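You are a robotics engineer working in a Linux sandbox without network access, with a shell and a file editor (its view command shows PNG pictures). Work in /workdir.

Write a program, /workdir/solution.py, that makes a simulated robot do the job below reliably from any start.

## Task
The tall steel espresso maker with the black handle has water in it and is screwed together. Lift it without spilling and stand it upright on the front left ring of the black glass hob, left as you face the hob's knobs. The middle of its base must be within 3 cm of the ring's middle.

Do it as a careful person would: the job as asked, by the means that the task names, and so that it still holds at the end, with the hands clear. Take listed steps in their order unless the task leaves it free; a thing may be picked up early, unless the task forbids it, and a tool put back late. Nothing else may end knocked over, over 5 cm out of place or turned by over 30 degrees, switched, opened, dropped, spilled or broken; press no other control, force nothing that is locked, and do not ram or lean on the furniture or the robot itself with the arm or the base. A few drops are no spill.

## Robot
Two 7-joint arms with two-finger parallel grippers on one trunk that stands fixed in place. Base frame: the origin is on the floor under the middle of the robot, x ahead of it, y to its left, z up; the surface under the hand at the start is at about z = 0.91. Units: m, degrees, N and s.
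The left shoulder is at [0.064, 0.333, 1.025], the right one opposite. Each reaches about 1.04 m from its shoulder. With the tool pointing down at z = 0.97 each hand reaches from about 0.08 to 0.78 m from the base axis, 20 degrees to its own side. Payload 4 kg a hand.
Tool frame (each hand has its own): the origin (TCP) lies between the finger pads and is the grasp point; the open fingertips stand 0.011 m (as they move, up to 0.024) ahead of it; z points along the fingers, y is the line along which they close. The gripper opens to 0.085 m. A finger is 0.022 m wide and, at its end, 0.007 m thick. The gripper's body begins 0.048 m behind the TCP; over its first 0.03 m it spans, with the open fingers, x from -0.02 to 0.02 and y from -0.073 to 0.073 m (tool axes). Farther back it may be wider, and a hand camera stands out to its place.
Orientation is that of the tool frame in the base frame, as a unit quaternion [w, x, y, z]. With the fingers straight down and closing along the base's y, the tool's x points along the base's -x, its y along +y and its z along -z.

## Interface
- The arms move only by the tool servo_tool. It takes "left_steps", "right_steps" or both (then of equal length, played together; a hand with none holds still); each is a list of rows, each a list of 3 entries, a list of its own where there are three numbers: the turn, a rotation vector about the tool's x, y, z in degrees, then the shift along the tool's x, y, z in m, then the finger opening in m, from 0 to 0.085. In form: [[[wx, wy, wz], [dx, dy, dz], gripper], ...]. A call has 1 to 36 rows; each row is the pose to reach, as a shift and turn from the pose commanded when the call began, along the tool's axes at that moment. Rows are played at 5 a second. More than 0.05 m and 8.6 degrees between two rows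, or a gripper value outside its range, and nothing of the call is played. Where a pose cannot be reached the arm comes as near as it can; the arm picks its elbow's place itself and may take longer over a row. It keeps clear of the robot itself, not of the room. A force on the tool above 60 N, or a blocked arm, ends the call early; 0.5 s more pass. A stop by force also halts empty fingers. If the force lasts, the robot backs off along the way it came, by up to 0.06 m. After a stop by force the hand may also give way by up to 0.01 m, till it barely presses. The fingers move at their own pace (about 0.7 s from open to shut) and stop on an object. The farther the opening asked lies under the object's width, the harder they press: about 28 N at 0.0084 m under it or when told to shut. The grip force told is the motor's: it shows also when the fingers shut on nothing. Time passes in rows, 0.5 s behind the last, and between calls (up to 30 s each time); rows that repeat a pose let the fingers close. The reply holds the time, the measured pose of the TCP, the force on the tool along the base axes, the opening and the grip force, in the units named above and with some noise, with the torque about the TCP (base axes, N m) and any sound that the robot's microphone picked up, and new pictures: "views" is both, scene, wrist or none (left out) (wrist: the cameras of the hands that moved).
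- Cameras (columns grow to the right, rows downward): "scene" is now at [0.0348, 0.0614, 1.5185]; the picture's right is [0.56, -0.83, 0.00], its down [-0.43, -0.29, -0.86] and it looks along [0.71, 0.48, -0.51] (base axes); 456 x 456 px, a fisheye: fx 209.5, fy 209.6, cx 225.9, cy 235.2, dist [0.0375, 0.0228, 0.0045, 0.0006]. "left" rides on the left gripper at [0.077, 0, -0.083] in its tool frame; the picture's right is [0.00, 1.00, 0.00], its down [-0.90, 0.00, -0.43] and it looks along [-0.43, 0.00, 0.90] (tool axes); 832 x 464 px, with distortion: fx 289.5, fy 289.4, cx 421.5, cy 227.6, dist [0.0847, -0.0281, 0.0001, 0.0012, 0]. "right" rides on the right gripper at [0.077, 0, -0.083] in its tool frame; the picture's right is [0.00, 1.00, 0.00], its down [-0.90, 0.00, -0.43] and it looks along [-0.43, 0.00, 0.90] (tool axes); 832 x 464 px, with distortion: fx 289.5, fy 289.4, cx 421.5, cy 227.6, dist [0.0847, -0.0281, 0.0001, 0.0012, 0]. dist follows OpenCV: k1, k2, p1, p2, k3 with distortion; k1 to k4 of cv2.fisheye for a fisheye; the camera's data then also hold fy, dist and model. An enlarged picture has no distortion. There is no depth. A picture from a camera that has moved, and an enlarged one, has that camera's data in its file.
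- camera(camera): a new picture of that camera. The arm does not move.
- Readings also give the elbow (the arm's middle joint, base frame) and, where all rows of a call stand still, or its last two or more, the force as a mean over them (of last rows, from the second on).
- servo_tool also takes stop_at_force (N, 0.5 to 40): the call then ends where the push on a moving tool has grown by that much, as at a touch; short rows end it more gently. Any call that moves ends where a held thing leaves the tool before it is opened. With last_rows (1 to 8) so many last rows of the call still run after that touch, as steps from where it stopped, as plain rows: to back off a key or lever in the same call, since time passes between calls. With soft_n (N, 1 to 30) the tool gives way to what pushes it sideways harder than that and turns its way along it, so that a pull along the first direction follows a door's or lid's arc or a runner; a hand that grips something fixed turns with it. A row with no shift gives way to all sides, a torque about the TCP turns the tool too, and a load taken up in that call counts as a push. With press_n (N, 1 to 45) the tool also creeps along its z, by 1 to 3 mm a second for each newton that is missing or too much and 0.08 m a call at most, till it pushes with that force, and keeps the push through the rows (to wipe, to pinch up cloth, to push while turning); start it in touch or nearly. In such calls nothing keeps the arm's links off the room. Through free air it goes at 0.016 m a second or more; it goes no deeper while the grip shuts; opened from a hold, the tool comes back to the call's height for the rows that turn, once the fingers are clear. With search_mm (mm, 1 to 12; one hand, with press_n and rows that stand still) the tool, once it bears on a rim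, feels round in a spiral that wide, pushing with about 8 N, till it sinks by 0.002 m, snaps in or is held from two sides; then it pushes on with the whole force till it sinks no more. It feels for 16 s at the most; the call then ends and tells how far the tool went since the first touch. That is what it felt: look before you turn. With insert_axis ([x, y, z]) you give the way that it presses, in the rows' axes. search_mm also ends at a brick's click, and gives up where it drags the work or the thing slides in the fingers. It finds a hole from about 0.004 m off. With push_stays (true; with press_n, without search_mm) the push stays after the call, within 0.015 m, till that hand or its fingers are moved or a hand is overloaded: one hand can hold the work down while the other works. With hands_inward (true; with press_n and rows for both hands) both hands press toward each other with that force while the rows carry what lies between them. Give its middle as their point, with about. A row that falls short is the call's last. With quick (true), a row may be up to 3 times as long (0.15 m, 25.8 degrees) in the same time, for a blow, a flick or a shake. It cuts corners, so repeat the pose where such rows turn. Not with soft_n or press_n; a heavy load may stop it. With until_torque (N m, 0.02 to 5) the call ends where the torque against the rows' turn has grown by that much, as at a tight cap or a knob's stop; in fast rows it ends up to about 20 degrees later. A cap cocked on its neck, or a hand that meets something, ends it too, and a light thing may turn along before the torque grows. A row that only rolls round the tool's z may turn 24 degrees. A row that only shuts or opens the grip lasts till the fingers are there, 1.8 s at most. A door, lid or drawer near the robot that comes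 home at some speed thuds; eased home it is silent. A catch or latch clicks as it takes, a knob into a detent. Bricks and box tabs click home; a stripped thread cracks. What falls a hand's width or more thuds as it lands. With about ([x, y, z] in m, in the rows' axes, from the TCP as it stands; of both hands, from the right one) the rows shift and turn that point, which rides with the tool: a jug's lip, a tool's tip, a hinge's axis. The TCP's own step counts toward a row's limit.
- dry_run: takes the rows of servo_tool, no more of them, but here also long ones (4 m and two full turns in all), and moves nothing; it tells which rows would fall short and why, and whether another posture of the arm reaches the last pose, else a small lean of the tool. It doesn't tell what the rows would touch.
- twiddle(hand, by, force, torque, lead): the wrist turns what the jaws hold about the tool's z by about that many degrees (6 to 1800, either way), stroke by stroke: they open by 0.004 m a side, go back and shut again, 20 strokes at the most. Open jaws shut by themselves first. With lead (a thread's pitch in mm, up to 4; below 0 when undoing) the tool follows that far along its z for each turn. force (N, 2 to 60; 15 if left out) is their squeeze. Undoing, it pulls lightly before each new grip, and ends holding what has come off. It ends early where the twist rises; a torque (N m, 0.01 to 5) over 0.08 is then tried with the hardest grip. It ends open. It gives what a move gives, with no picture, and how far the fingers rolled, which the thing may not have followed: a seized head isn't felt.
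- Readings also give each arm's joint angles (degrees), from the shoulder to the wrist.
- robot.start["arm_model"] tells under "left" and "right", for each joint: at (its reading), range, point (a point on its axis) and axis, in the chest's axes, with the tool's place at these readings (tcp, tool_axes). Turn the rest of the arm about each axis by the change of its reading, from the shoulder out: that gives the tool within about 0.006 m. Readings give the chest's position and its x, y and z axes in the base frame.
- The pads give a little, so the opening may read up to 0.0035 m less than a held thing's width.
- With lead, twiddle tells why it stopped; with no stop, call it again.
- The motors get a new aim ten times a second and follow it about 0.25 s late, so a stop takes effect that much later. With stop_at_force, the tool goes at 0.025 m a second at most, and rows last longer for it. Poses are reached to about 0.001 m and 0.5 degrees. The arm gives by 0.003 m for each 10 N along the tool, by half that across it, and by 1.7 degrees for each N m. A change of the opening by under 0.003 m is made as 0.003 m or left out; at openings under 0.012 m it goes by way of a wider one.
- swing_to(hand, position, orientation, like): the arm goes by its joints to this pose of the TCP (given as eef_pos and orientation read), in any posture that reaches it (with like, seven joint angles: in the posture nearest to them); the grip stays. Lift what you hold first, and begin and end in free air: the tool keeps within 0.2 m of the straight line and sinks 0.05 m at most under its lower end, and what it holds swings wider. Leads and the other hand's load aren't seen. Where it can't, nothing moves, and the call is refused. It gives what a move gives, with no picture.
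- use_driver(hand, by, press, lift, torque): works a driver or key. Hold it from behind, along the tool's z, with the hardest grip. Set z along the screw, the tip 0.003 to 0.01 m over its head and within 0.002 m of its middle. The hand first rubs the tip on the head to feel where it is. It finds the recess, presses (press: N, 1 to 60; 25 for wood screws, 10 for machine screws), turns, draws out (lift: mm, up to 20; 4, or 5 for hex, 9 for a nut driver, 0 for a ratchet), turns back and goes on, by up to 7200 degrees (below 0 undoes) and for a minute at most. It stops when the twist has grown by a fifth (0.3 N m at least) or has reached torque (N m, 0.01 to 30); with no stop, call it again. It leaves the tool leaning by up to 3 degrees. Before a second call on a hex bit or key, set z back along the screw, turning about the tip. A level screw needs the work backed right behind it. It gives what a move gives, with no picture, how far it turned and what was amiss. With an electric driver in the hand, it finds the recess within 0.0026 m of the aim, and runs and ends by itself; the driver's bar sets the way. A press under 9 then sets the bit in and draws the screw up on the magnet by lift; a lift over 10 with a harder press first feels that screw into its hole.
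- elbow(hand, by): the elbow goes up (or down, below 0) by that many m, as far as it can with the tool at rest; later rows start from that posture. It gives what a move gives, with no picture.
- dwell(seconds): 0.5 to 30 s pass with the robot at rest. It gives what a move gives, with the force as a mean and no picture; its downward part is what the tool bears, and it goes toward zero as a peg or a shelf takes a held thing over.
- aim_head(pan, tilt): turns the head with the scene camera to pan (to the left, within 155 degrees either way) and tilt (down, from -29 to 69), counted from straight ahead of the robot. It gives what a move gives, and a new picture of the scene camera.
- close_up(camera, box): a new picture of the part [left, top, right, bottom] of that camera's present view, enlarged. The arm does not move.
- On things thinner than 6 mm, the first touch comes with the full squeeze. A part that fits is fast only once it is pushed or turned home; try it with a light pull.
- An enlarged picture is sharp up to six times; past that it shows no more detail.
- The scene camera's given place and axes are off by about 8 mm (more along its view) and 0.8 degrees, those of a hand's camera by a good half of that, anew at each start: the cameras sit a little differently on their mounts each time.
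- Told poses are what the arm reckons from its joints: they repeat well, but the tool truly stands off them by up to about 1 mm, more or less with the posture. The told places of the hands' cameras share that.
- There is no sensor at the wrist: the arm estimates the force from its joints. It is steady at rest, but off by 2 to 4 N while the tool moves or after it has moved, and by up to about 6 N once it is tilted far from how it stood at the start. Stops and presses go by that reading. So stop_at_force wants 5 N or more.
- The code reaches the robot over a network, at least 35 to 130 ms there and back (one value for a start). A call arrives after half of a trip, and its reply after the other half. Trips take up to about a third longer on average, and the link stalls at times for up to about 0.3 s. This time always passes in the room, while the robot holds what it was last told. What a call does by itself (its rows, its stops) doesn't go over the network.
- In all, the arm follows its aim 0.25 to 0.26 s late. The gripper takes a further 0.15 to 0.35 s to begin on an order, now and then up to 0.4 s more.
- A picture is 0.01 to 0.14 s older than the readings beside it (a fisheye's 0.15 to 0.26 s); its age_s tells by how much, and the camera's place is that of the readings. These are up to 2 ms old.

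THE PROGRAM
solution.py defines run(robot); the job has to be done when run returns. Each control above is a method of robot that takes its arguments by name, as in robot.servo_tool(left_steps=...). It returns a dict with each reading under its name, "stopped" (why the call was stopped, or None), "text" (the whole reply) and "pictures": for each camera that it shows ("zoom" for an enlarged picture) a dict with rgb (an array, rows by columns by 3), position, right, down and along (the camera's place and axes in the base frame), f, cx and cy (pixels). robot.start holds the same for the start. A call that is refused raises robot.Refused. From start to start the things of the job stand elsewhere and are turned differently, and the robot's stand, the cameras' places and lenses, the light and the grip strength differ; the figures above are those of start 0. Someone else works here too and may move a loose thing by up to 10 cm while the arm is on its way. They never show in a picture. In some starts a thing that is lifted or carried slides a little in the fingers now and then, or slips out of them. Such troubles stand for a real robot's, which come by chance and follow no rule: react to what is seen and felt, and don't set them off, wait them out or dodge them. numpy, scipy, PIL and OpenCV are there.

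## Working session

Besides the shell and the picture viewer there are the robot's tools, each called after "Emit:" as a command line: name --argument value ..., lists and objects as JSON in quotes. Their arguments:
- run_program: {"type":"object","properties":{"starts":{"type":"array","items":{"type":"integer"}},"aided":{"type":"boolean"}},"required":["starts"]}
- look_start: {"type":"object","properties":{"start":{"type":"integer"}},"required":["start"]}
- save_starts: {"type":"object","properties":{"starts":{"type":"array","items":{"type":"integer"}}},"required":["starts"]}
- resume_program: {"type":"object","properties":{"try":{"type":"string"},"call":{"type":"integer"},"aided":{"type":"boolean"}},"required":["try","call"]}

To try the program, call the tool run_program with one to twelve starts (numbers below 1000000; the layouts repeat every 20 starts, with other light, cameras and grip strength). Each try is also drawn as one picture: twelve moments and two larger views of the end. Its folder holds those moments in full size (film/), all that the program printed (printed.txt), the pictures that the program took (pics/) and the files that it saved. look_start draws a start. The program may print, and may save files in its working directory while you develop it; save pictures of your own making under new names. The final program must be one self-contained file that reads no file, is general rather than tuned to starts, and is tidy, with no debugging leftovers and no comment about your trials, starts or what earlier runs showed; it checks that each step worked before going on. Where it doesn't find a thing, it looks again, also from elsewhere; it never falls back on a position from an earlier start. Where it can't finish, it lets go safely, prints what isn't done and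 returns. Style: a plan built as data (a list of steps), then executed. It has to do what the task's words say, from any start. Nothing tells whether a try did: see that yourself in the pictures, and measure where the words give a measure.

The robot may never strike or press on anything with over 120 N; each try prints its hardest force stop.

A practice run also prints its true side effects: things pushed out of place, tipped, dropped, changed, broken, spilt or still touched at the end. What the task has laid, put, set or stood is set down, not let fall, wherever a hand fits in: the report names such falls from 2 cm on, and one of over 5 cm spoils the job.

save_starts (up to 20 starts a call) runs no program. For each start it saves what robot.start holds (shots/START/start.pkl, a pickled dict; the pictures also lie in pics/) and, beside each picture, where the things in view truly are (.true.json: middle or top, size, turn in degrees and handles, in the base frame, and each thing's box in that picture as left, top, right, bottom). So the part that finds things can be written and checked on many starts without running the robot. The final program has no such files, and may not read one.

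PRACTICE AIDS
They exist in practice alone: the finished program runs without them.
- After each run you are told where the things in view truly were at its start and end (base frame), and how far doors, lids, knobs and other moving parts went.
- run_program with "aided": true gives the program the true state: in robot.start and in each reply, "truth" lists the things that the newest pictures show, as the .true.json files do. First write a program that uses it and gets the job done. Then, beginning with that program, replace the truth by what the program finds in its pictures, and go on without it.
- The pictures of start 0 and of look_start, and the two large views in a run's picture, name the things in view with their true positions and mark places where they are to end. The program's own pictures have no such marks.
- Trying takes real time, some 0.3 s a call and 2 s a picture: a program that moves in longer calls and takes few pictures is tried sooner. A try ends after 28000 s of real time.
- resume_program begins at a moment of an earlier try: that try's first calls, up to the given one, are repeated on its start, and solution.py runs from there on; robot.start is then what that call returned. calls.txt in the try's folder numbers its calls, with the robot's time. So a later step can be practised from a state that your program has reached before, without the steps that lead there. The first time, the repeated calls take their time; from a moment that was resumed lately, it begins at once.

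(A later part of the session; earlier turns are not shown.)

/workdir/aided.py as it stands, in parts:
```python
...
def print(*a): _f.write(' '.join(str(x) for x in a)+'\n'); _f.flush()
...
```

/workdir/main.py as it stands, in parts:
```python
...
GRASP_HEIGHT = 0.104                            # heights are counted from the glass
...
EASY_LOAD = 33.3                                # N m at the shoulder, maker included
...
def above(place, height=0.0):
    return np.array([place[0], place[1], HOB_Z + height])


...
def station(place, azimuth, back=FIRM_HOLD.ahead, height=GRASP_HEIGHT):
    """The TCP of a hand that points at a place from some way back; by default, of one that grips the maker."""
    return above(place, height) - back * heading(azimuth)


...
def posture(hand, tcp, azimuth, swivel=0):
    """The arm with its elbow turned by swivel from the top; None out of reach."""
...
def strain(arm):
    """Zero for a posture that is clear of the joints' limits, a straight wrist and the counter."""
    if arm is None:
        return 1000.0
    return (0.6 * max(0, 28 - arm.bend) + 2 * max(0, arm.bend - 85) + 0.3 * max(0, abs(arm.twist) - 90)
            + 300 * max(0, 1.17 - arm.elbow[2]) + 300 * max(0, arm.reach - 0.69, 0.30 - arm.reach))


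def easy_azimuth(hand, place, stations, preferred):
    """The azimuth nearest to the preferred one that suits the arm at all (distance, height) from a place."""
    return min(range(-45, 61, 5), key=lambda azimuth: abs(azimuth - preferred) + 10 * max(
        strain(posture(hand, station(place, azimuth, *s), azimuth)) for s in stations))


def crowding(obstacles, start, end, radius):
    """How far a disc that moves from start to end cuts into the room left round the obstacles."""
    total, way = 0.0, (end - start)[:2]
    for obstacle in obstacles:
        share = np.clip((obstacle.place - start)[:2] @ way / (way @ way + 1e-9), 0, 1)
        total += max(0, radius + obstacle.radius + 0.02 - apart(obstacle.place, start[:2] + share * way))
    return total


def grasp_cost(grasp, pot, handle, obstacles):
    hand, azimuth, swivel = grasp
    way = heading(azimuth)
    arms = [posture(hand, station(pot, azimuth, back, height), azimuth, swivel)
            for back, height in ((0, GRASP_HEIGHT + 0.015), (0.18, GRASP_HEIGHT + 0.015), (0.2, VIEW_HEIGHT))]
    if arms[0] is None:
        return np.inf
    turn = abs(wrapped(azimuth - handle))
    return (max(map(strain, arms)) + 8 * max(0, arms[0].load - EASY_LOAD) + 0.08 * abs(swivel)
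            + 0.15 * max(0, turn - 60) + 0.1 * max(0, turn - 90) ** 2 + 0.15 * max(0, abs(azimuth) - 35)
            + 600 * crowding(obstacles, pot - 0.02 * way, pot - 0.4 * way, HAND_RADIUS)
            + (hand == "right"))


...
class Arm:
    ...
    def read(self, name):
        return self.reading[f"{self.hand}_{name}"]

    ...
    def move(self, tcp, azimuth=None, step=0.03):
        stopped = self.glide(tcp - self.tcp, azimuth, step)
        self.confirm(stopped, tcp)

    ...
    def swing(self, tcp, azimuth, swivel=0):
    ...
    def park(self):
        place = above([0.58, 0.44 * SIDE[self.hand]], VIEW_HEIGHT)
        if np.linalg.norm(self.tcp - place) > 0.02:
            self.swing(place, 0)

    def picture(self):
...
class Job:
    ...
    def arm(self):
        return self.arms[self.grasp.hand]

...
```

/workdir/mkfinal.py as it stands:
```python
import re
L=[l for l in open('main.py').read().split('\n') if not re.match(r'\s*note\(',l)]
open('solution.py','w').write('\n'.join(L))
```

```bash
cd /workdir && cat > t13.py <<'E'
import numpy as np
def note(*a): pass
exec(open('main.py').read())
for ring in ([0.695,0.155],[0.695,0.205],[0.745,0.105],[0.745,0.155],[0.745,0.205]):
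    ring=above(ring)
    print(ring[:2],[(a,round(float(p.load),1),round(float(p.reach),3)) for a in range(-15,31,5) if (p:=posture('right',station(ring,a,0.004,0.144),a))])
    print('    ',[(h,p,easy_azimuth(h,ring,[(0,GRASP_HEIGHT),(0.1,GRASP_HEIGHT)],p)) for h,p in (('right',-35),('right',-20),('right',-5),('left',-35),('left',-20))])
E
python3 t13.py; for d in runs/009*/ runs/013*/ runs/015*/; do grep -B4 'STEP set down' $d/log.txt | grep servo_tool | grep right | cut -c20-85; done
```

```text
[0.695 0.155] [(-15, 34.0, 0.662), (-10, 33.3, 0.636), (-5, 32.6, 0.612), (0, 32.1, 0.588), (5, 31.5, 0.567), (10, 31.1, 0.547), (15, 30.8, 0.53), (20, 30.5, 0.516), (25, 30.3, 0.505), (30, 30.1, 0.497)]
     [('right', -35, -10), ('right', -20, -10), ('right', -5, -5), ('left', -35, -35), ('left', -20, -35)]
[0.695 0.205] [(-15, 35.9, 0.705), (-10, 35.2, 0.679), (-5, 34.5, 0.654), (0, 33.9, 0.63), (5, 33.3, 0.608), (10, 32.9, 0.588), (15, 32.5, 0.569), (20, 32.1, 0.554), (25, 31.9, 0.541), (30, 31.7, 0.532)]
     [('right', -35, -5), ('right', -20, -5), ('right', -5, -5), ('left', -35, -35), ('left', -20, -35)]
[0.745 0.105] [(-15, 33.9, 0.647), (-10, 33.2, 0.623), (-5, 32.6, 0.6), (0, 32.1, 0.578), (5, 31.7, 0.559), (10, 31.3, 0.542), (15, 31.1, 0.527), (20, 30.8, 0.516), (25, 30.7, 0.509), (30, 30.6, 0.505)]
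     [('right', -35, -15), ('right', -20, -15), ('right', -5, -5), ('left', -35, -35), ('left', -20, -20)]
[0.745 0.155] [(-15, 35.6, 0.688), (-10, 35.0, 0.663), (-5, 34.3, 0.639), (0, 33.8, 0.617), (5, 33.3, 0.596), (10, 32.9, 0.578), (15, 32.6, 0.563), (20, 32.3, 0.55), (25, 32.1, 0.54), (30, 32.0, 0.534)]
     [('right', -35, -10), ('right', -20, -10), ('right', -5, -5), ('left', -35, -35), ('left', -20, -20)]
[0.745 0.205] [(-10, 36.8, 0.705), (-5, 36.1, 0.68), (0, 35.5, 0.657), (5, 35.0, 0.636), (10, 34.6, 0.617), (15, 34.2, 0.6), (20, 33.9, 0.586), (25, 33.7, 0.575), (30, 33.5, 0.567)]
     [('right', -35, -5), ('right', -20, -5), ('right', -5, -5), ('left', -35, -35), ('left', -20, -20)]
0 right [0.6976, 0.2094, 1.0562] [58, 62, -4, 53, -84, -65, 67] el
0 right [0.7452, 0.1033, 1.0555] [58, 54, 15, 72, -84, -49, 52] el
0 right [0.7429, 0.1061, 1.0566] [52, 59, -1, 58, -87, -67, 64] el
0 right [0.7399, 0.1535, 1.0556] [64, 62, 23, 53, -106, -54, 69] e
0 right [0.7449, 0.1587, 1.0566] [63, 63, 23, 51, -107, -54, 70] e
0 right [0.7411, 0.2082, 1.053] [57, 65, 3, 45, -90, -59, 72] el 1
0 right [0.6921, 0.1571, 1.057] [57, 58, -4, 60, -84, -69, 63] el 
0 right [0.6938, 0.1577, 1.0563] [57, 58, -2, 60, -86, -68, 63] el
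0 right [0.7401, 0.1061, 1.0636] [56, 52, 11, 72, -83, -52, 54] el
0 right [0.6892, 0.1598, 1.0564] [57, 58, -3, 60, -85, -69, 63] el
0 right [0.691, 0.153, 1.0559] [57, 57, -4, 62, -84, -69, 62] el 1
0 right [0.7456, 0.2098, 1.0482] [58, 66, 5, 42, -94, -58, 74] el 
```

```bash
cd /workdir && python3 - <<'E'
s=open('main.py').read()
def rep(a,b):
    global s
    assert a in s,a
    s=s.replace(a,b)
i=s.index("def easy_azimuth("); j=s.index("def crowding(")
s=s[:i]+'''def overload(arm):
    return 0.0 if arm is None else max(0, arm.load - EASY_LOAD)


def easy_azimuth(hand, place, stations, preferred):
    """An azimuth near the preferred one that suits the arm at each (distance, height) from a place."""
    def cost(azimuth):
        arms = [posture(hand, station(place, azimuth, *where), azimuth) for where in stations]
        return abs(azimuth - preferred) + max(10 * strain(arm) + 15 * overload(arm) for arm in arms)

    return min(range(-45, 61, 5), key=cost)


'''+s[j:]
rep("8 * max(0, arms[0].load - EASY_LOAD)","8 * overload(arms[0])")
rep('''        if np.linalg.norm(self.tcp - place) > 0.02:
            self.swing(place, 0)
''','''        if np.linalg.norm(self.tcp - place) < 0.02:
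            return
        try:
            self.swing(place, 0)
        except self.robot.Refused:
            self.move(self.tcp + (place - self.tcp) / 3)
            self.swing(place, 0)
''')
open('main.py','w').write(s)
E
python3 t13.py | grep "'right'"; python3 mkfinal.py; python3 -m py_compile solution.py; grep -n 'note\|pickle\|open(' solution.py; awk 'length>120{print FNR": "length}' solution.py; md5sum solution.py
```

```text
     [('right', -35, -10), ('right', -20, -10), ('right', -5, -5), ('left', -35, -35), ('left', -20, -35)]
     [('right', -35, 10), ('right', -20, 10), ('right', -5, 10), ('left', -35, -35), ('left', -20, -35)]
     [('right', -35, -10), ('right', -20, -10), ('right', -5, -5), ('left', -35, -35), ('left', -20, -20)]
     [('right', -35, 10), ('right', -20, 10), ('right', -5, 10), ('left', -35, -35), ('left', -20, -20)]
     [('right', -35, 15), ('right', -20, 15), ('right', -5, 15), ('left', -35, -35), ('left', -20, -20)]
cf23f6515d4c023d5a9f35618fcb69e6  solution.py
```

Emit:
run_program --starts '[3102,14208,8613]'

```text
start 3102: the program ran to its end; ended at 78 s after 38 calls; force stops 0; side effects: none; picture: runs/016_start3102/film.png
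truly, at the start (base frame, m): espresso maker boiler middle [0.861, 0.019, 0.946], turned -94.0 degrees; front left ring top [0.695, 0.155, 0.912], turned -90.0 degrees; espresso cup middle [0.595, 0.43, 0.938], turned 150.0 degrees; oven mode dial middle [0.275, 0.12, 0.802], turned to 0.0 degrees (shut 0.0, open 270.0); oven temperature dial middle [0.275, -0.22, 0.802], turned to 0.0 degrees (shut 0.0, open 260.0); espresso cup middle [0.7, 0.42, 0.938], turned 110.0 degrees
truly, at the end (base frame, m): espresso maker boiler middle [0.697, 0.155, 0.946], turned -104.0 degrees; front left ring top [0.695, 0.155, 0.912], turned -90.0 degrees; espresso maker lid middle [0.695, 0.148, 1.08], turned to -0.0 degrees (shut 0.0, open 108.0); espresso maker top middle [0.695, 0.147, 1.024], turned -104.0 degrees; trivet middle [0.65, -0.54, 0.919], turned -90.0 degrees; espresso cup middle [0.595, 0.43, 0.938], turned 150.0 degrees; espresso cup middle [0.7, 0.42, 0.938], turned 110.0 degrees; spoon middle [0.66, -0.68, 0.919], turned -5.0 degrees; swing-top jar lid middle [0.923, 0.294, 1.019], turned to 192.0 degrees (shut 0.0, open 192.0); teaspoon middle [0.68, 0.525, 0.917], turned 5.0 degrees; sugar bowl lid middle [0.835, 0.495, 0.986], turned -90.0 degrees; sponge middle [0.61, -0.78, 0.926]; sugar bowl middle [0.835, 0.495, 0.942], turned -90.0 degrees
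truly, parts that move: oven mode dial turns from 0 (shut) to 270 (open) degrees: 0 at the start, 0 to 0 on the way, 0 at the end; oven temperature dial turns from 0 (shut) to 260 (open) degrees: 0 at the start, 0 to 0 on the way, 0 at the end; swing-top jar lid turns from 0 (shut) to 192 (open) degrees: 192 at the start, 192 to 192 on the way, 192 at the end; top cutlery unit drawer slides from 0 (shut) to 475 (open) mm: 0 at the start, 0 to 0 on the way, 0 at the end; espresso maker lid turns from 0 (shut) to 108 (open) degrees: -0 at the start, -0 to -0 on the way, -0 at the end; swing-top jar clasp turns from 0 (shut) to 75 (open) degrees: 33 at the start, 33 to 33 on the way, 33 at the end; timer dial turns from 0 (shut) to 300 (open) degrees: 0 at the start, 0 to 0 on the way, 0 at the end; rear left ring knob turns from 0 (shut) to 285 (open) degrees: 0 at the start, 0 to 0 on the way, 0 at the end
The espresso maker stands on the front left ring, 1 mm off its middle.

start 14208: the program ran to its end; ended at 90 s after 42 calls; force stops 0; side effects: none; picture: runs/016_start14208/film.png
truly, at the start (base frame, m): espresso maker boiler middle [0.911, -0.113, 0.946], turned -94.0 degrees; front left ring top [0.745, 0.205, 0.912], turned -90.0 degrees; oven temperature dial middle [0.325, -0.17, 0.802], turned to 0.0 degrees (shut 0.0, open 260.0); oven mode dial middle [0.325, 0.17, 0.802], turned to 0.0 degrees (shut 0.0, open 270.0)
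truly, at the end (base frame, m): espresso maker boiler middle [0.75, 0.209, 0.946], turned -69.0 degrees; front left ring top [0.745, 0.205, 0.912], turned -90.0 degrees; espresso maker lid middle [0.753, 0.202, 1.08], turned to -0.0 degrees (shut 0.0, open 108.0); espresso maker top middle [0.753, 0.201, 1.024], turned -69.0 degrees; espresso cup middle [0.645, 0.48, 0.938], turned 150.0 degrees; espresso cup middle [0.75, 0.47, 0.938], turned 110.0 degrees; teaspoon middle [0.73, 0.575, 0.917], turned 5.0 degrees; saucer middle [0.68, 0.66, 0.918], turned -90.0 degrees; sugar bowl lid middle [0.885, 0.545, 0.986], turned -90.0 degrees; sugar bowl middle [0.885, 0.545, 0.942], turned -90.0 degrees; swing-top jar lid middle [0.973, 0.161, 1.019], turned to 192.0 degrees (shut 0.0, open 192.0); top cutlery unit drawer middle [0.54, 0.602, 0.78], slid to 0.0 (shut 0.0, open 0.475)
truly, parts that move: oven temperature dial turns from 0 (shut) to 260 (open) degrees: 0 at the start, 0 to 0 on the way, 0 at the end; oven mode dial turns from 0 (shut) to 270 (open) degrees: 0 at the start, 0 to 0 on the way, 0 at the end; top cutlery unit drawer slides from 0 (shut) to 475 (open) mm: 0 at the start, 0 to 0 on the way, 0 at the end; espresso maker lid turns from 0 (shut) to 108 (open) degrees: -0 at the start, -0 to -0 on the way, -0 at the end; swing-top jar lid turns from 0 (shut) to 192 (open) degrees: 192 at the start, 192 to 192 on the way, 192 at the end; swing-top jar clasp turns from 0 (shut) to 75 (open) degrees: 33 at the start, 33 to 33 on the way, 33 at the end; timer start key slides from 0 (shut) to 2 (open) mm: -0 at the start, -0 to -0 on the way, -0 at the end; rear right ring knob turns from 0 (shut) to 285 (open) degrees: 0 at the start, 0 to 0 on the way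, 0 at the end
The espresso maker stands on the front left ring, 6 mm off its middle.

start 8613: the program ran to its end; ended at 83 s after 39 calls; force stops 0; side effects: none; picture: runs/016_start8613/film.png
truly, at the start (base frame, m): espresso maker boiler middle [0.861, -0.209, 0.946], turned -94.0 degrees; front left ring top [0.695, 0.205, 0.912], turned -90.0 degrees; oven temperature dial middle [0.275, -0.17, 0.802], turned to 0.0 degrees (shut 0.0, open 260.0); oven mode dial middle [0.275, 0.17, 0.802], turned to 0.0 degrees (shut 0.0, open 270.0); espresso cup middle [0.595, 0.48, 0.938], turned 150.0 degrees; trivet middle [0.65, -0.49, 0.919], turned -90.0 degrees; espresso cup middle [0.7, 0.47, 0.938], turned 110.0 degrees
truly, at the end (base frame, m): espresso maker boiler middle [0.7, 0.21, 0.946], turned -49.0 degrees; front left ring top [0.695, 0.205, 0.912], turned -90.0 degrees; espresso maker lid middle [0.705, 0.204, 1.08], turned to -0.0 degrees (shut 0.0, open 108.0); espresso maker top middle [0.706, 0.203, 1.024], turned -49.0 degrees; espresso cup middle [0.595, 0.48, 0.938], turned 150.0 degrees; espresso cup middle [0.7, 0.47, 0.938], turned 110.0 degrees; teaspoon middle [0.68, 0.575, 0.917], turned 5.0 degrees; sugar bowl lid middle [0.835, 0.545, 0.986], turned -90.0 degrees; saucer middle [0.63, 0.66, 0.918], turned -90.0 degrees; sugar bowl middle [0.835, 0.545, 0.942], turned -90.0 degrees; mug middle [0.81, 0.69, 0.957], turned -140.0 degrees; swing-top jar lid middle [0.923, 0.065, 1.019], turned to 192.0 degrees (shut 0.0, open 192.0)
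truly, parts that move: oven temperature dial turns from 0 (shut) to 260 (open) degrees: 0 at the start, 0 to 0 on the way, 0 at the end; oven mode dial turns from 0 (shut) to 270 (open) degrees: 0 at the start, 0 to 0 on the way, 0 at the end; espresso maker lid turns from 0 (shut) to 108 (open) degrees: -0 at the start, -0 to -0 on the way, -0 at the end; swing-top jar lid turns from 0 (shut) to 192 (open) degrees: 192 at the start, 192 to 192 on the way, 192 at the end; swing-top jar clasp turns from 0 (shut) to 75 (open) degrees: 33 at the start, 33 to 33 on the way, 33 at the end; timer start key slides from 0 (shut) to 2 (open) mm: -0 at the start, -0 to -0 on the way, -0 at the end; rear right ring knob turns from 0 (shut) to 285 (open) degrees: 0 at the start, 0 to 0 on the way, 0 at the end; timer dial turns from 0 (shut) to 300 (open) degrees: 0 at the start, 0 to 0 on the way, 0 at the end
The espresso maker stands on the front left ring, 7 mm off its middle.
```

```bash
cd /workdir && md5sum solution.py && wc -l solution.py && cat solution.py | head -400
```

```text
cf23f6515d4c023d5a9f35618fcb69e6  solution.py
743 solution.py
"""Lift the espresso maker and stand it on the front left ring of the hob.

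The head camera finds the maker, the rings and what else stands on the hob. One hand,
guided by its own camera, takes the maker round its body from the side, carries it
upright a little above the glass and sets it down. Lengths are in m, angles in degrees.
"""
from collections import namedtuple

import cv2
import numpy as np
from scipy.optimize import least_squares
from scipy.spatial.transform import Rotation

UP = np.array([0.0, 0.0, 1.0])
HOB_Z = 0.912
HOB_AREA = ([0.79, -0.05], [0.27, 0.50])        # middle and half size of the part searched
RING_RADIUS = 0.111
BODY_WIDTH = 0.075
FOOT_RADIUS = 0.053
RIM_HEIGHT = 0.171
POT_RADIUS = 0.075                              # with its handle

OPEN, SHUT = 0.085, 0.0
PITCH = 8                                       # the fingers point this far below level
GRASP_HEIGHT = 0.104                            # heights are counted from the glass
LIFT = 0.04
VIEW_HEIGHT = 0.28                              # the hands swing and look from here, above all on the hob
MAX_LEAN = 13                                   # beyond this the maker is set down and gripped anew
TOLERANCE = 0.018                               # from the ring's middle
ATTEMPTS = 8

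SIDE = {"left": 1, "right": -1}
SHOULDER = {hand: np.array([0.064, 0.333 * side, 1.025]) for hand, side in SIDE.items()}
UPPER_ARM, FOREARM, HAND_LENGTH = 0.421, 0.314, 0.31
HAND_RADIUS = 0.075
EASY_LOAD = 33.3                                # N m at the shoulder, maker included

Grasp = namedtuple("Grasp", "hand azimuth swivel")
Posture = namedtuple("Posture", "elbow reach load bend twist")
Obstacle = namedtuple("Obstacle", "place radius")
Step = namedtuple("Step", "name action arguments", defaults=[()])


class Hold(namedtuple("Hold", "ahead depth lean")):
    """How the maker sits in the fingers: its axis ahead of the TCP, its foot under it, its lean forwards."""

    @property
    def stand(self):
        """How far ahead of the TCP it comes to stand: set down, it rights itself between fingers and foot."""
        return self.ahead - 0.5 * self.depth * np.sin(np.radians(self.lean))

    @property
    def hang(self):
        """How far its lowest edge is under the TCP."""
        return self.depth * np.cos(np.radians(self.lean)) + FOOT_RADIUS * abs(np.sin(np.radians(self.lean)))


FIRM_HOLD = Hold(0.004, GRASP_HEIGHT, 0.0)


class Setback(Exception):
    """A step did not have the result that it should."""


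# Geometry

def heading(azimuth):
    return np.array([np.cos(np.radians(azimuth)), np.sin(np.radians(azimuth)), 0.0])


def azimuth_of(vector):
    return np.degrees(np.arctan2(vector[1], vector[0]))


def wrapped(angle):
    return (angle + 180) % 360 - 180


def unit(vector):
    return vector / np.linalg.norm(vector)


def above(place, height=0.0):
    return np.array([place[0], place[1], HOB_Z + height])


def apart(a, b):
    return float(np.hypot(a[0] - b[0], a[1] - b[1]))


def station(place, azimuth, back=FIRM_HOLD.ahead, height=GRASP_HEIGHT):
    """The TCP of a hand that points at a place from some way back; by default, of one that grips the maker."""
    return above(place, height) - back * heading(azimuth)


def tool_axes(azimuth):
    """Axes of a hand that points along the azimuth with its camera on top."""
    along = np.cos(np.radians(PITCH)) * heading(azimuth) - np.sin(np.radians(PITCH)) * UP
    across = heading(azimuth - 90)
    return np.column_stack([np.cross(across, along), across, along])


# Pictures

def project(picture, points):
    axes = np.array([picture["right"], picture["down"], picture["along"]])
    x, y, depth = np.moveaxis((points - picture["position"]) @ axes.T, -1, 0)
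    x, y = x / np.maximum(depth, 1e-3), y / np.maximum(depth, 1e-3)
    square = x * x + y * y
    if picture.get("model") == "fisheye":
        radius = np.sqrt(square) + 1e-9
        angle = np.arctan(radius)
        scale = angle * np.polyval([*picture["dist"][::-1], 1], angle * angle) / radius
        x, y = x * scale, y * scale
    elif picture.get("model") == "radial":
        k1, k2, p1, p2, k3 = picture["dist"]
        square = np.minimum(square, 2.5)
        scale = np.polyval([k3, k2, k1, 1], square)
        x, y = (x * scale + 2 * p1 * x * y + p2 * (square + 2 * x * x),
                y * scale + p1 * (square + 2 * y * y) + 2 * p2 * x * y)
    return picture["cx"] + picture["f"] * x, picture["cy"] + picture.get("fy", picture["f"]) * y


def log_colours(picture, blur):
    return np.log(cv2.GaussianBlur(picture["rgb"].astype(np.float32), (0, 0), blur) + 12)


def brightness(picture, blur=0.8):
    return log_colours(picture, blur).mean(axis=2)


def sample(picture, image, points):
    """Values of an image where the points appear; NaN outside it."""
    x, y = (np.float32(a).reshape(len(points), -1) for a in project(picture, points))
    return cv2.remap(image, x, y, cv2.INTER_LINEAR, borderValue=np.nan).reshape(points.shape[:-1])


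def contrast(light, dark, scale):
    return np.nan_to_num(np.tanh((light - dark) / scale)).mean(axis=-1)


def grid(middle, reach, step):
    axes = [m + s * np.arange(-np.ceil(r / s), np.ceil(r / s) + 1)
            for m, r, s in np.broadcast(middle, reach, step)]
    return np.stack(np.meshgrid(*axes, indexing="ij"), axis=-1).reshape(-1, len(axes))


def search(score, middle, reach, step, rounds=3):
    """The best-scoring point of a grid, refined on ever finer grids, and its score."""
    for _ in range(rounds):
        points = grid(middle, reach, step)
        scores = np.concatenate([score(points[i:i + 1000]) for i in range(0, len(points), 1000)])
        middle, reach, step = points[np.argmax(scores)], np.multiply(step, 1.2), np.divide(step, 2.5)
    return middle, scores.max()


def sample_arcs(picture, image, places, circles, span, count):
    """Samples on the camera's side of level circles (radius, height) round each place."""
    x, y = places[:, 0, None], places[:, 1, None]
    angle = np.arctan2(picture["position"][1] - y, picture["position"][0] - x)
    angle = angle + np.radians(np.linspace(-span, span, count))
    return [sample(picture, image, np.stack(np.broadcast_arrays(
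        x + radius * np.cos(angle), y + radius * np.sin(angle), HOB_Z + height), axis=-1))
        for radius, height in circles]


def find_camera_offset(picture, tcp, axes):
    """How far a hand camera is off its told place (tool axes), from the open finger pads."""
    (inner, outer), (back, tip), top, margin = (0.0440, 0.0495), (-0.0245, 0.0105), 0.011, 0.0007
    edges = [(y, z, dy, 0) for y, dy in ((inner, 1), (outer, -1))
             for z in np.linspace(back + 0.003, tip - 0.002, 6)]
    edges += [(y, z, 0, dz) for z, dz in ((back, 1), (tip, -1))
              for y in np.linspace(inner + 0.0015, outer - 0.0015, 3)]
    on_pad, off_pad = (np.array([(top, side * (y + shift * dy), z + shift * dz)
                                 for side in (1, -1) for y, z, dy, dz in edges])
                       for shift in (margin, -margin))
    image = brightness(picture, 1.5)

    def score(offsets):
        light, dark = (sample(picture, image, tcp + (points - offsets[:, None]) @ axes.T)
                       for points in (on_pad, off_pad))
        return contrast(light, dark, 1.0)

    return search(score, [0, 0, 0], [0.02, 0.013, 0.032], 0.001)


def find_pot(picture, middle, reach, least=0.45):
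    """Place of the upright maker, by the light and dark bands of its steel, or None."""
    bands = [(0.0368, 0.0745), (0.0368, 0.0825), (0.0368, 0.066), (0.0368, 0.0585), (0.0368, 0.0505),
             (0.041, 0.040), (0.053, 0.002), (0.032, 0.170), (0.0372, 0.115)]
    image = brightness(picture)

    def score(places):
        seam, over, under, collar, neck, cone, foot, lid, body = sample_arcs(
            picture, image, places, bands, 72, 17)
        return (0.4 * contrast(seam, np.maximum(over, under), 0.4) + 0.3 * contrast(neck, collar, 0.4)
                + 0.15 * contrast(cone, foot, 0.8) + 0.15 * contrast(lid, body, 0.8))

    place, quality = search(score, middle[:2], reach, 0.003, rounds=4)
    return above(place) if quality > least else None


def find_handle(picture, pot):
    """Azimuth of the handle: the black lever on the bright lid points to it."""
    lever = [(0.005, 0.170), (0.006, 0.176), (0.034, 0.181), (0.042, 0.181), (0.042, 0.160)]
    rim, eye = above(pot, RIM_HEIGHT + 0.001), picture["position"]
    plane = rim + np.pad(grid([0, 0], 70, 1) / 1000, ((0, 0), (0, 1))).reshape(141, 141, 3)
    lid = sample(picture, brightness(picture, 0.6), plane).T.copy()
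    lid = np.nan_to_num(np.tanh((lid - np.nanmedian(lid[45:96, 45:96]) + 0.45) / 0.3))

    def match(azimuth):
        corners = np.array([above(pot, height) + radius * heading(azimuth) + side * heading(azimuth + 90)
                            for radius, height in lever for side in (-0.006, 0.006)])
        outline = eye + (corners - eye) * (rim[2] - eye[2]) / (corners[:, 2:] - eye[2]) - rim
        model = np.zeros((125, 125), np.float32)
        cv2.circle(model, np.int32(16 * (62 - 5.5 * heading(azimuth)[:2])), 16 * 49, 1, -1, shift=4)
        cv2.fillConvexPoly(model, cv2.convexHull(np.int32(16 * (62 + 1000 * outline[:, :2]))), 0, shift=4)
        return cv2.matchTemplate(lid, model, cv2.TM_CCOEFF_NORMED).max()

    return max(range(-180, 180, 3), key=match)


def fit_hold(picture, tcp, azimuth, handle, guess, reach=(0.006, 0.006, 0.004, 0)):
    """The hold that best fits the outlines of the maker's rim and lid, and its score.

    The search reaches so far from the guess: ahead, aside, in depth and in lean.
    """
    frame = np.array([heading(azimuth), heading(azimuth + 90), UP])
    circle = np.array([heading(angle) for angle in range(0, 360, 8)])
    outlines = np.array([0.0495 * circle - 0.006 * heading(handle), 0.0405 * circle - 0.0065 * UP])

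    def scoring(blur):
        slopes = np.gradient(brightness(picture, blur))

        def score(holds):
            axes = Rotation.from_euler("y", -holds[:, 3:], degrees=True).as_matrix() @ frame
            tops = tcp + np.einsum("ni,nij->nj", np.c_[holds[:, :2], RIM_HEIGHT - holds[:, 2]], axes)
            points = tops[:, None, None] + outlines @ axes[:, None]
            x, y = (np.roll(a, 1, axis=-1) - np.roll(a, -1, axis=-1) for a in project(picture, points))
            down, right = (sample(picture, slope, points) / np.hypot(x, y) for slope in slopes)
            edges = contrast(np.abs(right * y - down * x), 2 * np.abs(right * x + down * y), 0.06 / blur)
            eye_height = np.sum((picture["position"] - tops) * axes[:, 2], axis=1)
            return edges.mean(axis=1) * np.clip(eye_height / 0.01, 0, 1)
        return score

    step = np.array([0.002, 0.002, 0.002, 3])
    rough, _ = search(scoring(3.5), [guess.ahead, 0, guess.depth, guess.lean], reach, step, rounds=1)
    (ahead, _, depth, lean), quality = search(scoring(2.0), rough, step, step / 2, rounds=2)
    return Hold(ahead, depth, lean), quality


def find_ring(picture, middle, reach, other=None):
    """Middle of a large white ring on the glass that is not the other one, or None."""
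    image = brightness(picture)

    def fit(radius):
        def score(places):
            circles = [(radius, 0), (radius - 0.009, 0), (radius + 0.009, 0)]
            line, inside, outside = sample_arcs(picture, image, places, circles, 176, 45)
            free = other is None or np.linalg.norm(places - other[:2], axis=1) > 2 * radius
            return contrast(line, np.maximum(inside, outside), 0.3) * free
        return search(score, middle[:2], reach, 0.003)

    place, quality = max((fit(RING_RADIUS * scale) for scale in (0.97, 1.0, 1.03)), key=lambda f: f[1])
    return above(place) if quality > 0.2 else None


def find_front_left_ring(picture):
    """The two large rings are the front ones; the knobs face the robot."""
    first = find_ring(picture, *HOB_AREA)
    second = None if first is None else find_ring(picture, *HOB_AREA, other=first)
    if second is None or abs(first[0] - second[0]) > 0.5 * abs(first[1] - second[1]):
        return None
    return max(first, second, key=lambda ring: ring[1])


def find_obstacles(picture, ring):
    """The glass jar, by the brown coffee in it, and its open lid, by the teal seal."""
    red, green, _ = np.moveaxis(log_colours(picture, 1.5), -1, 0)
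    warmth = red - green - np.median(red - green)
    kinds = [(warmth, [(0.05, 0.045), (0.05, 0.06), (0.05, 0.075)], 50, 0.065),
             (-warmth, [(0.045, 0.108), (0.05, 0.108)], 170, 0.06)]
    obstacles = []
    for tint, circles, span, radius in kinds:
        def score(places):
            return np.nan_to_num(sample_arcs(picture, tint, places, circles, span, 15)).mean(axis=(0, 2))

        place, quality = search(score, ring[:2] + [0.15, -0.2], [0.22, 0.42], 0.008, rounds=2)
        if quality > 0.14:
            obstacles.append(Obstacle(above(place), radius))
    return obstacles


# Arm postures and paths

def posture(hand, tcp, azimuth, swivel=0):
    """The arm with its elbow turned by swivel from the top; None out of reach."""
    shoulder, along = SHOULDER[hand], tool_axes(azimuth)[:, 2]
    wrist = tcp - HAND_LENGTH * along
    reach = np.linalg.norm(wrist - shoulder)
    if not 0.26 < reach < 0.725:
        return None
    line = (wrist - shoulder) / reach
    side = unit(np.cross(UP, line))
    out = np.cos(np.radians(swivel)) * np.cross(line, side) + np.sin(np.radians(swivel)) * side
    part = (reach ** 2 + UPPER_ARM ** 2 - FOREARM ** 2) / (2 * reach)
    elbow = shoulder + part * line + np.sqrt(UPPER_ARM ** 2 - part ** 2) * out
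    forearm, hinge = unit(wrist - elbow), np.cross(out, line)
    masses = [(2.33, shoulder + 0.51 * (elbow - shoulder)), (1.61, (elbow + wrist) / 2),
              (2.2, wrist + 0.48 * (tcp - wrist)), (0.9, tcp)]
    load = sum(9.81 * mass * (point - shoulder) for mass, point in masses) @ heading(azimuth_of(elbow - shoulder))
    twist = np.degrees(np.arctan2(along @ hinge, along @ np.cross(forearm, hinge)))
    return Posture(elbow, reach, load, np.degrees(np.arccos(forearm @ along)), twist)


def strain(arm):
    """Zero for a posture that is clear of the joints' limits, a straight wrist and the counter."""
    if arm is None:
        return 1000.0
    return (0.6 * max(0, 28 - arm.bend) + 2 * max(0, arm.bend - 85) + 0.3 * max(0, abs(arm.twist) - 90)
            + 300 * max(0, 1.17 - arm.elbow[2]) + 300 * max(0, arm.reach - 0.69, 0.30 - arm.reach))


def overload(arm):
    return 0.0 if arm is None else max(0, arm.load - EASY_LOAD)


def easy_azimuth(hand, place, stations, preferred):
    """An azimuth near the preferred one that suits the arm at each (distance, height) from a place."""
    def cost(azimuth):
        arms = [posture(hand, station(place, azimuth, *where), azimuth) for where in stations]
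        return abs(azimuth - preferred) + max(10 * strain(arm) + 15 * overload(arm) for arm in arms)

    return min(range(-45, 61, 5), key=cost)


def crowding(obstacles, start, end, radius):
    """How far a disc that moves from start to end cuts into the room left round the obstacles."""
    total, way = 0.0, (end - start)[:2]
    for obstacle in obstacles:
        share = np.clip((obstacle.place - start)[:2] @ way / (way @ way + 1e-9), 0, 1)
        total += max(0, radius + obstacle.radius + 0.02 - apart(obstacle.place, start[:2] + share * way))
    return total


def grasp_cost(grasp, pot, handle, obstacles):
    hand, azimuth, swivel = grasp
    way = heading(azimuth)
    arms = [posture(hand, station(pot, azimuth, back, height), azimuth, swivel)
            for back, height in ((0, GRASP_HEIGHT + 0.015), (0.18, GRASP_HEIGHT + 0.015), (0.2, VIEW_HEIGHT))]
    if arms[0] is None:
        return np.inf
    turn = abs(wrapped(azimuth - handle))
    return (max(map(strain, arms)) + 8 * overload(arms[0]) + 0.08 * abs(swivel)
            + 0.15 * max(0, turn - 60) + 0.1 * max(0, turn - 90) ** 2 + 0.15 * max(0, abs(azimuth) - 35)
            + 600 * crowding(obstacles, pot - 0.02 * way, pot - 0.4 * way, HAND_RADIUS)
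            + (hand == "right"))


def best_grasp(pot, handle, obstacles):
    grasps = [Grasp(hand, azimuth, swivel) for hand in SIDE
              for azimuth in range(-75, 76, 5) for swivel in range(-60, 61, 10)]
    return min(grasps, key=lambda grasp: grasp_cost(grasp, pot, handle, obstacles))


def carry_path(grasp, pot, ring, obstacles):
    """Places and azimuths on the way: first towards the shoulder, then across to the ring."""
    last = easy_azimuth(grasp.hand, ring, [(0, GRASP_HEIGHT), (0.1, GRASP_HEIGHT)], grasp.azimuth)
    inward = azimuth_of(SHOULDER[grasp.hand] - pot)

    def cost(corner):
        return (apart(pot, corner) + apart(corner, ring) + 20 * crowding(obstacles, pot, corner, POT_RADIUS)
                + 20 * crowding(obstacles, corner, ring, POT_RADIUS))

    corner = min((pot + length * heading(inward + turn) for length in np.arange(0.08, 0.3, 0.03)
                  for turn in (0, -15, 15, -30, 30)), key=cost)
    path = []
    for start, end, final in ((pot, corner, grasp.azimuth), (corner, ring, last)):
        count = int(apart(start, end) / 0.1) + 1
        path += [(start + (end - start) * share, grasp.azimuth + (final - grasp.azimuth) * share)
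                 for share in np.arange(1, count + 1) / count]
    return path


def joint_angles(start, hand, tcp, azimuth, swivel):
    """Joint angles for a pose, with the elbow up and the wrist bent back."""
    model, chest = start["arm_model"][hand], np.array(start["chest position"])
    arm = posture(hand, tcp, azimuth, swivel)
    if arm is None:
        raise Setback("the place is out of reach")

    def error(angles):
        turn, shift, points = np.eye(3), chest, []
        for axis, point, angle in zip(np.array(model["axis"]), np.array(model["point"]), angles - model["at"]):
            points.append(turn @ point + shift)
            turn = turn @ Rotation.from_rotvec(unit(axis) * angle, degrees=True).as_matrix()
            shift = points[-1] - turn @ point
        tilt = Rotation.from_matrix(np.array(model["tool_axes"]) @ turn.T @ tool_axes(azimuth)).as_rotvec()
        return np.r_[10 * (turn @ model["tcp"] + shift - tcp), 3 * tilt, 0.5 * (points[3] - arm.elbow)]
```

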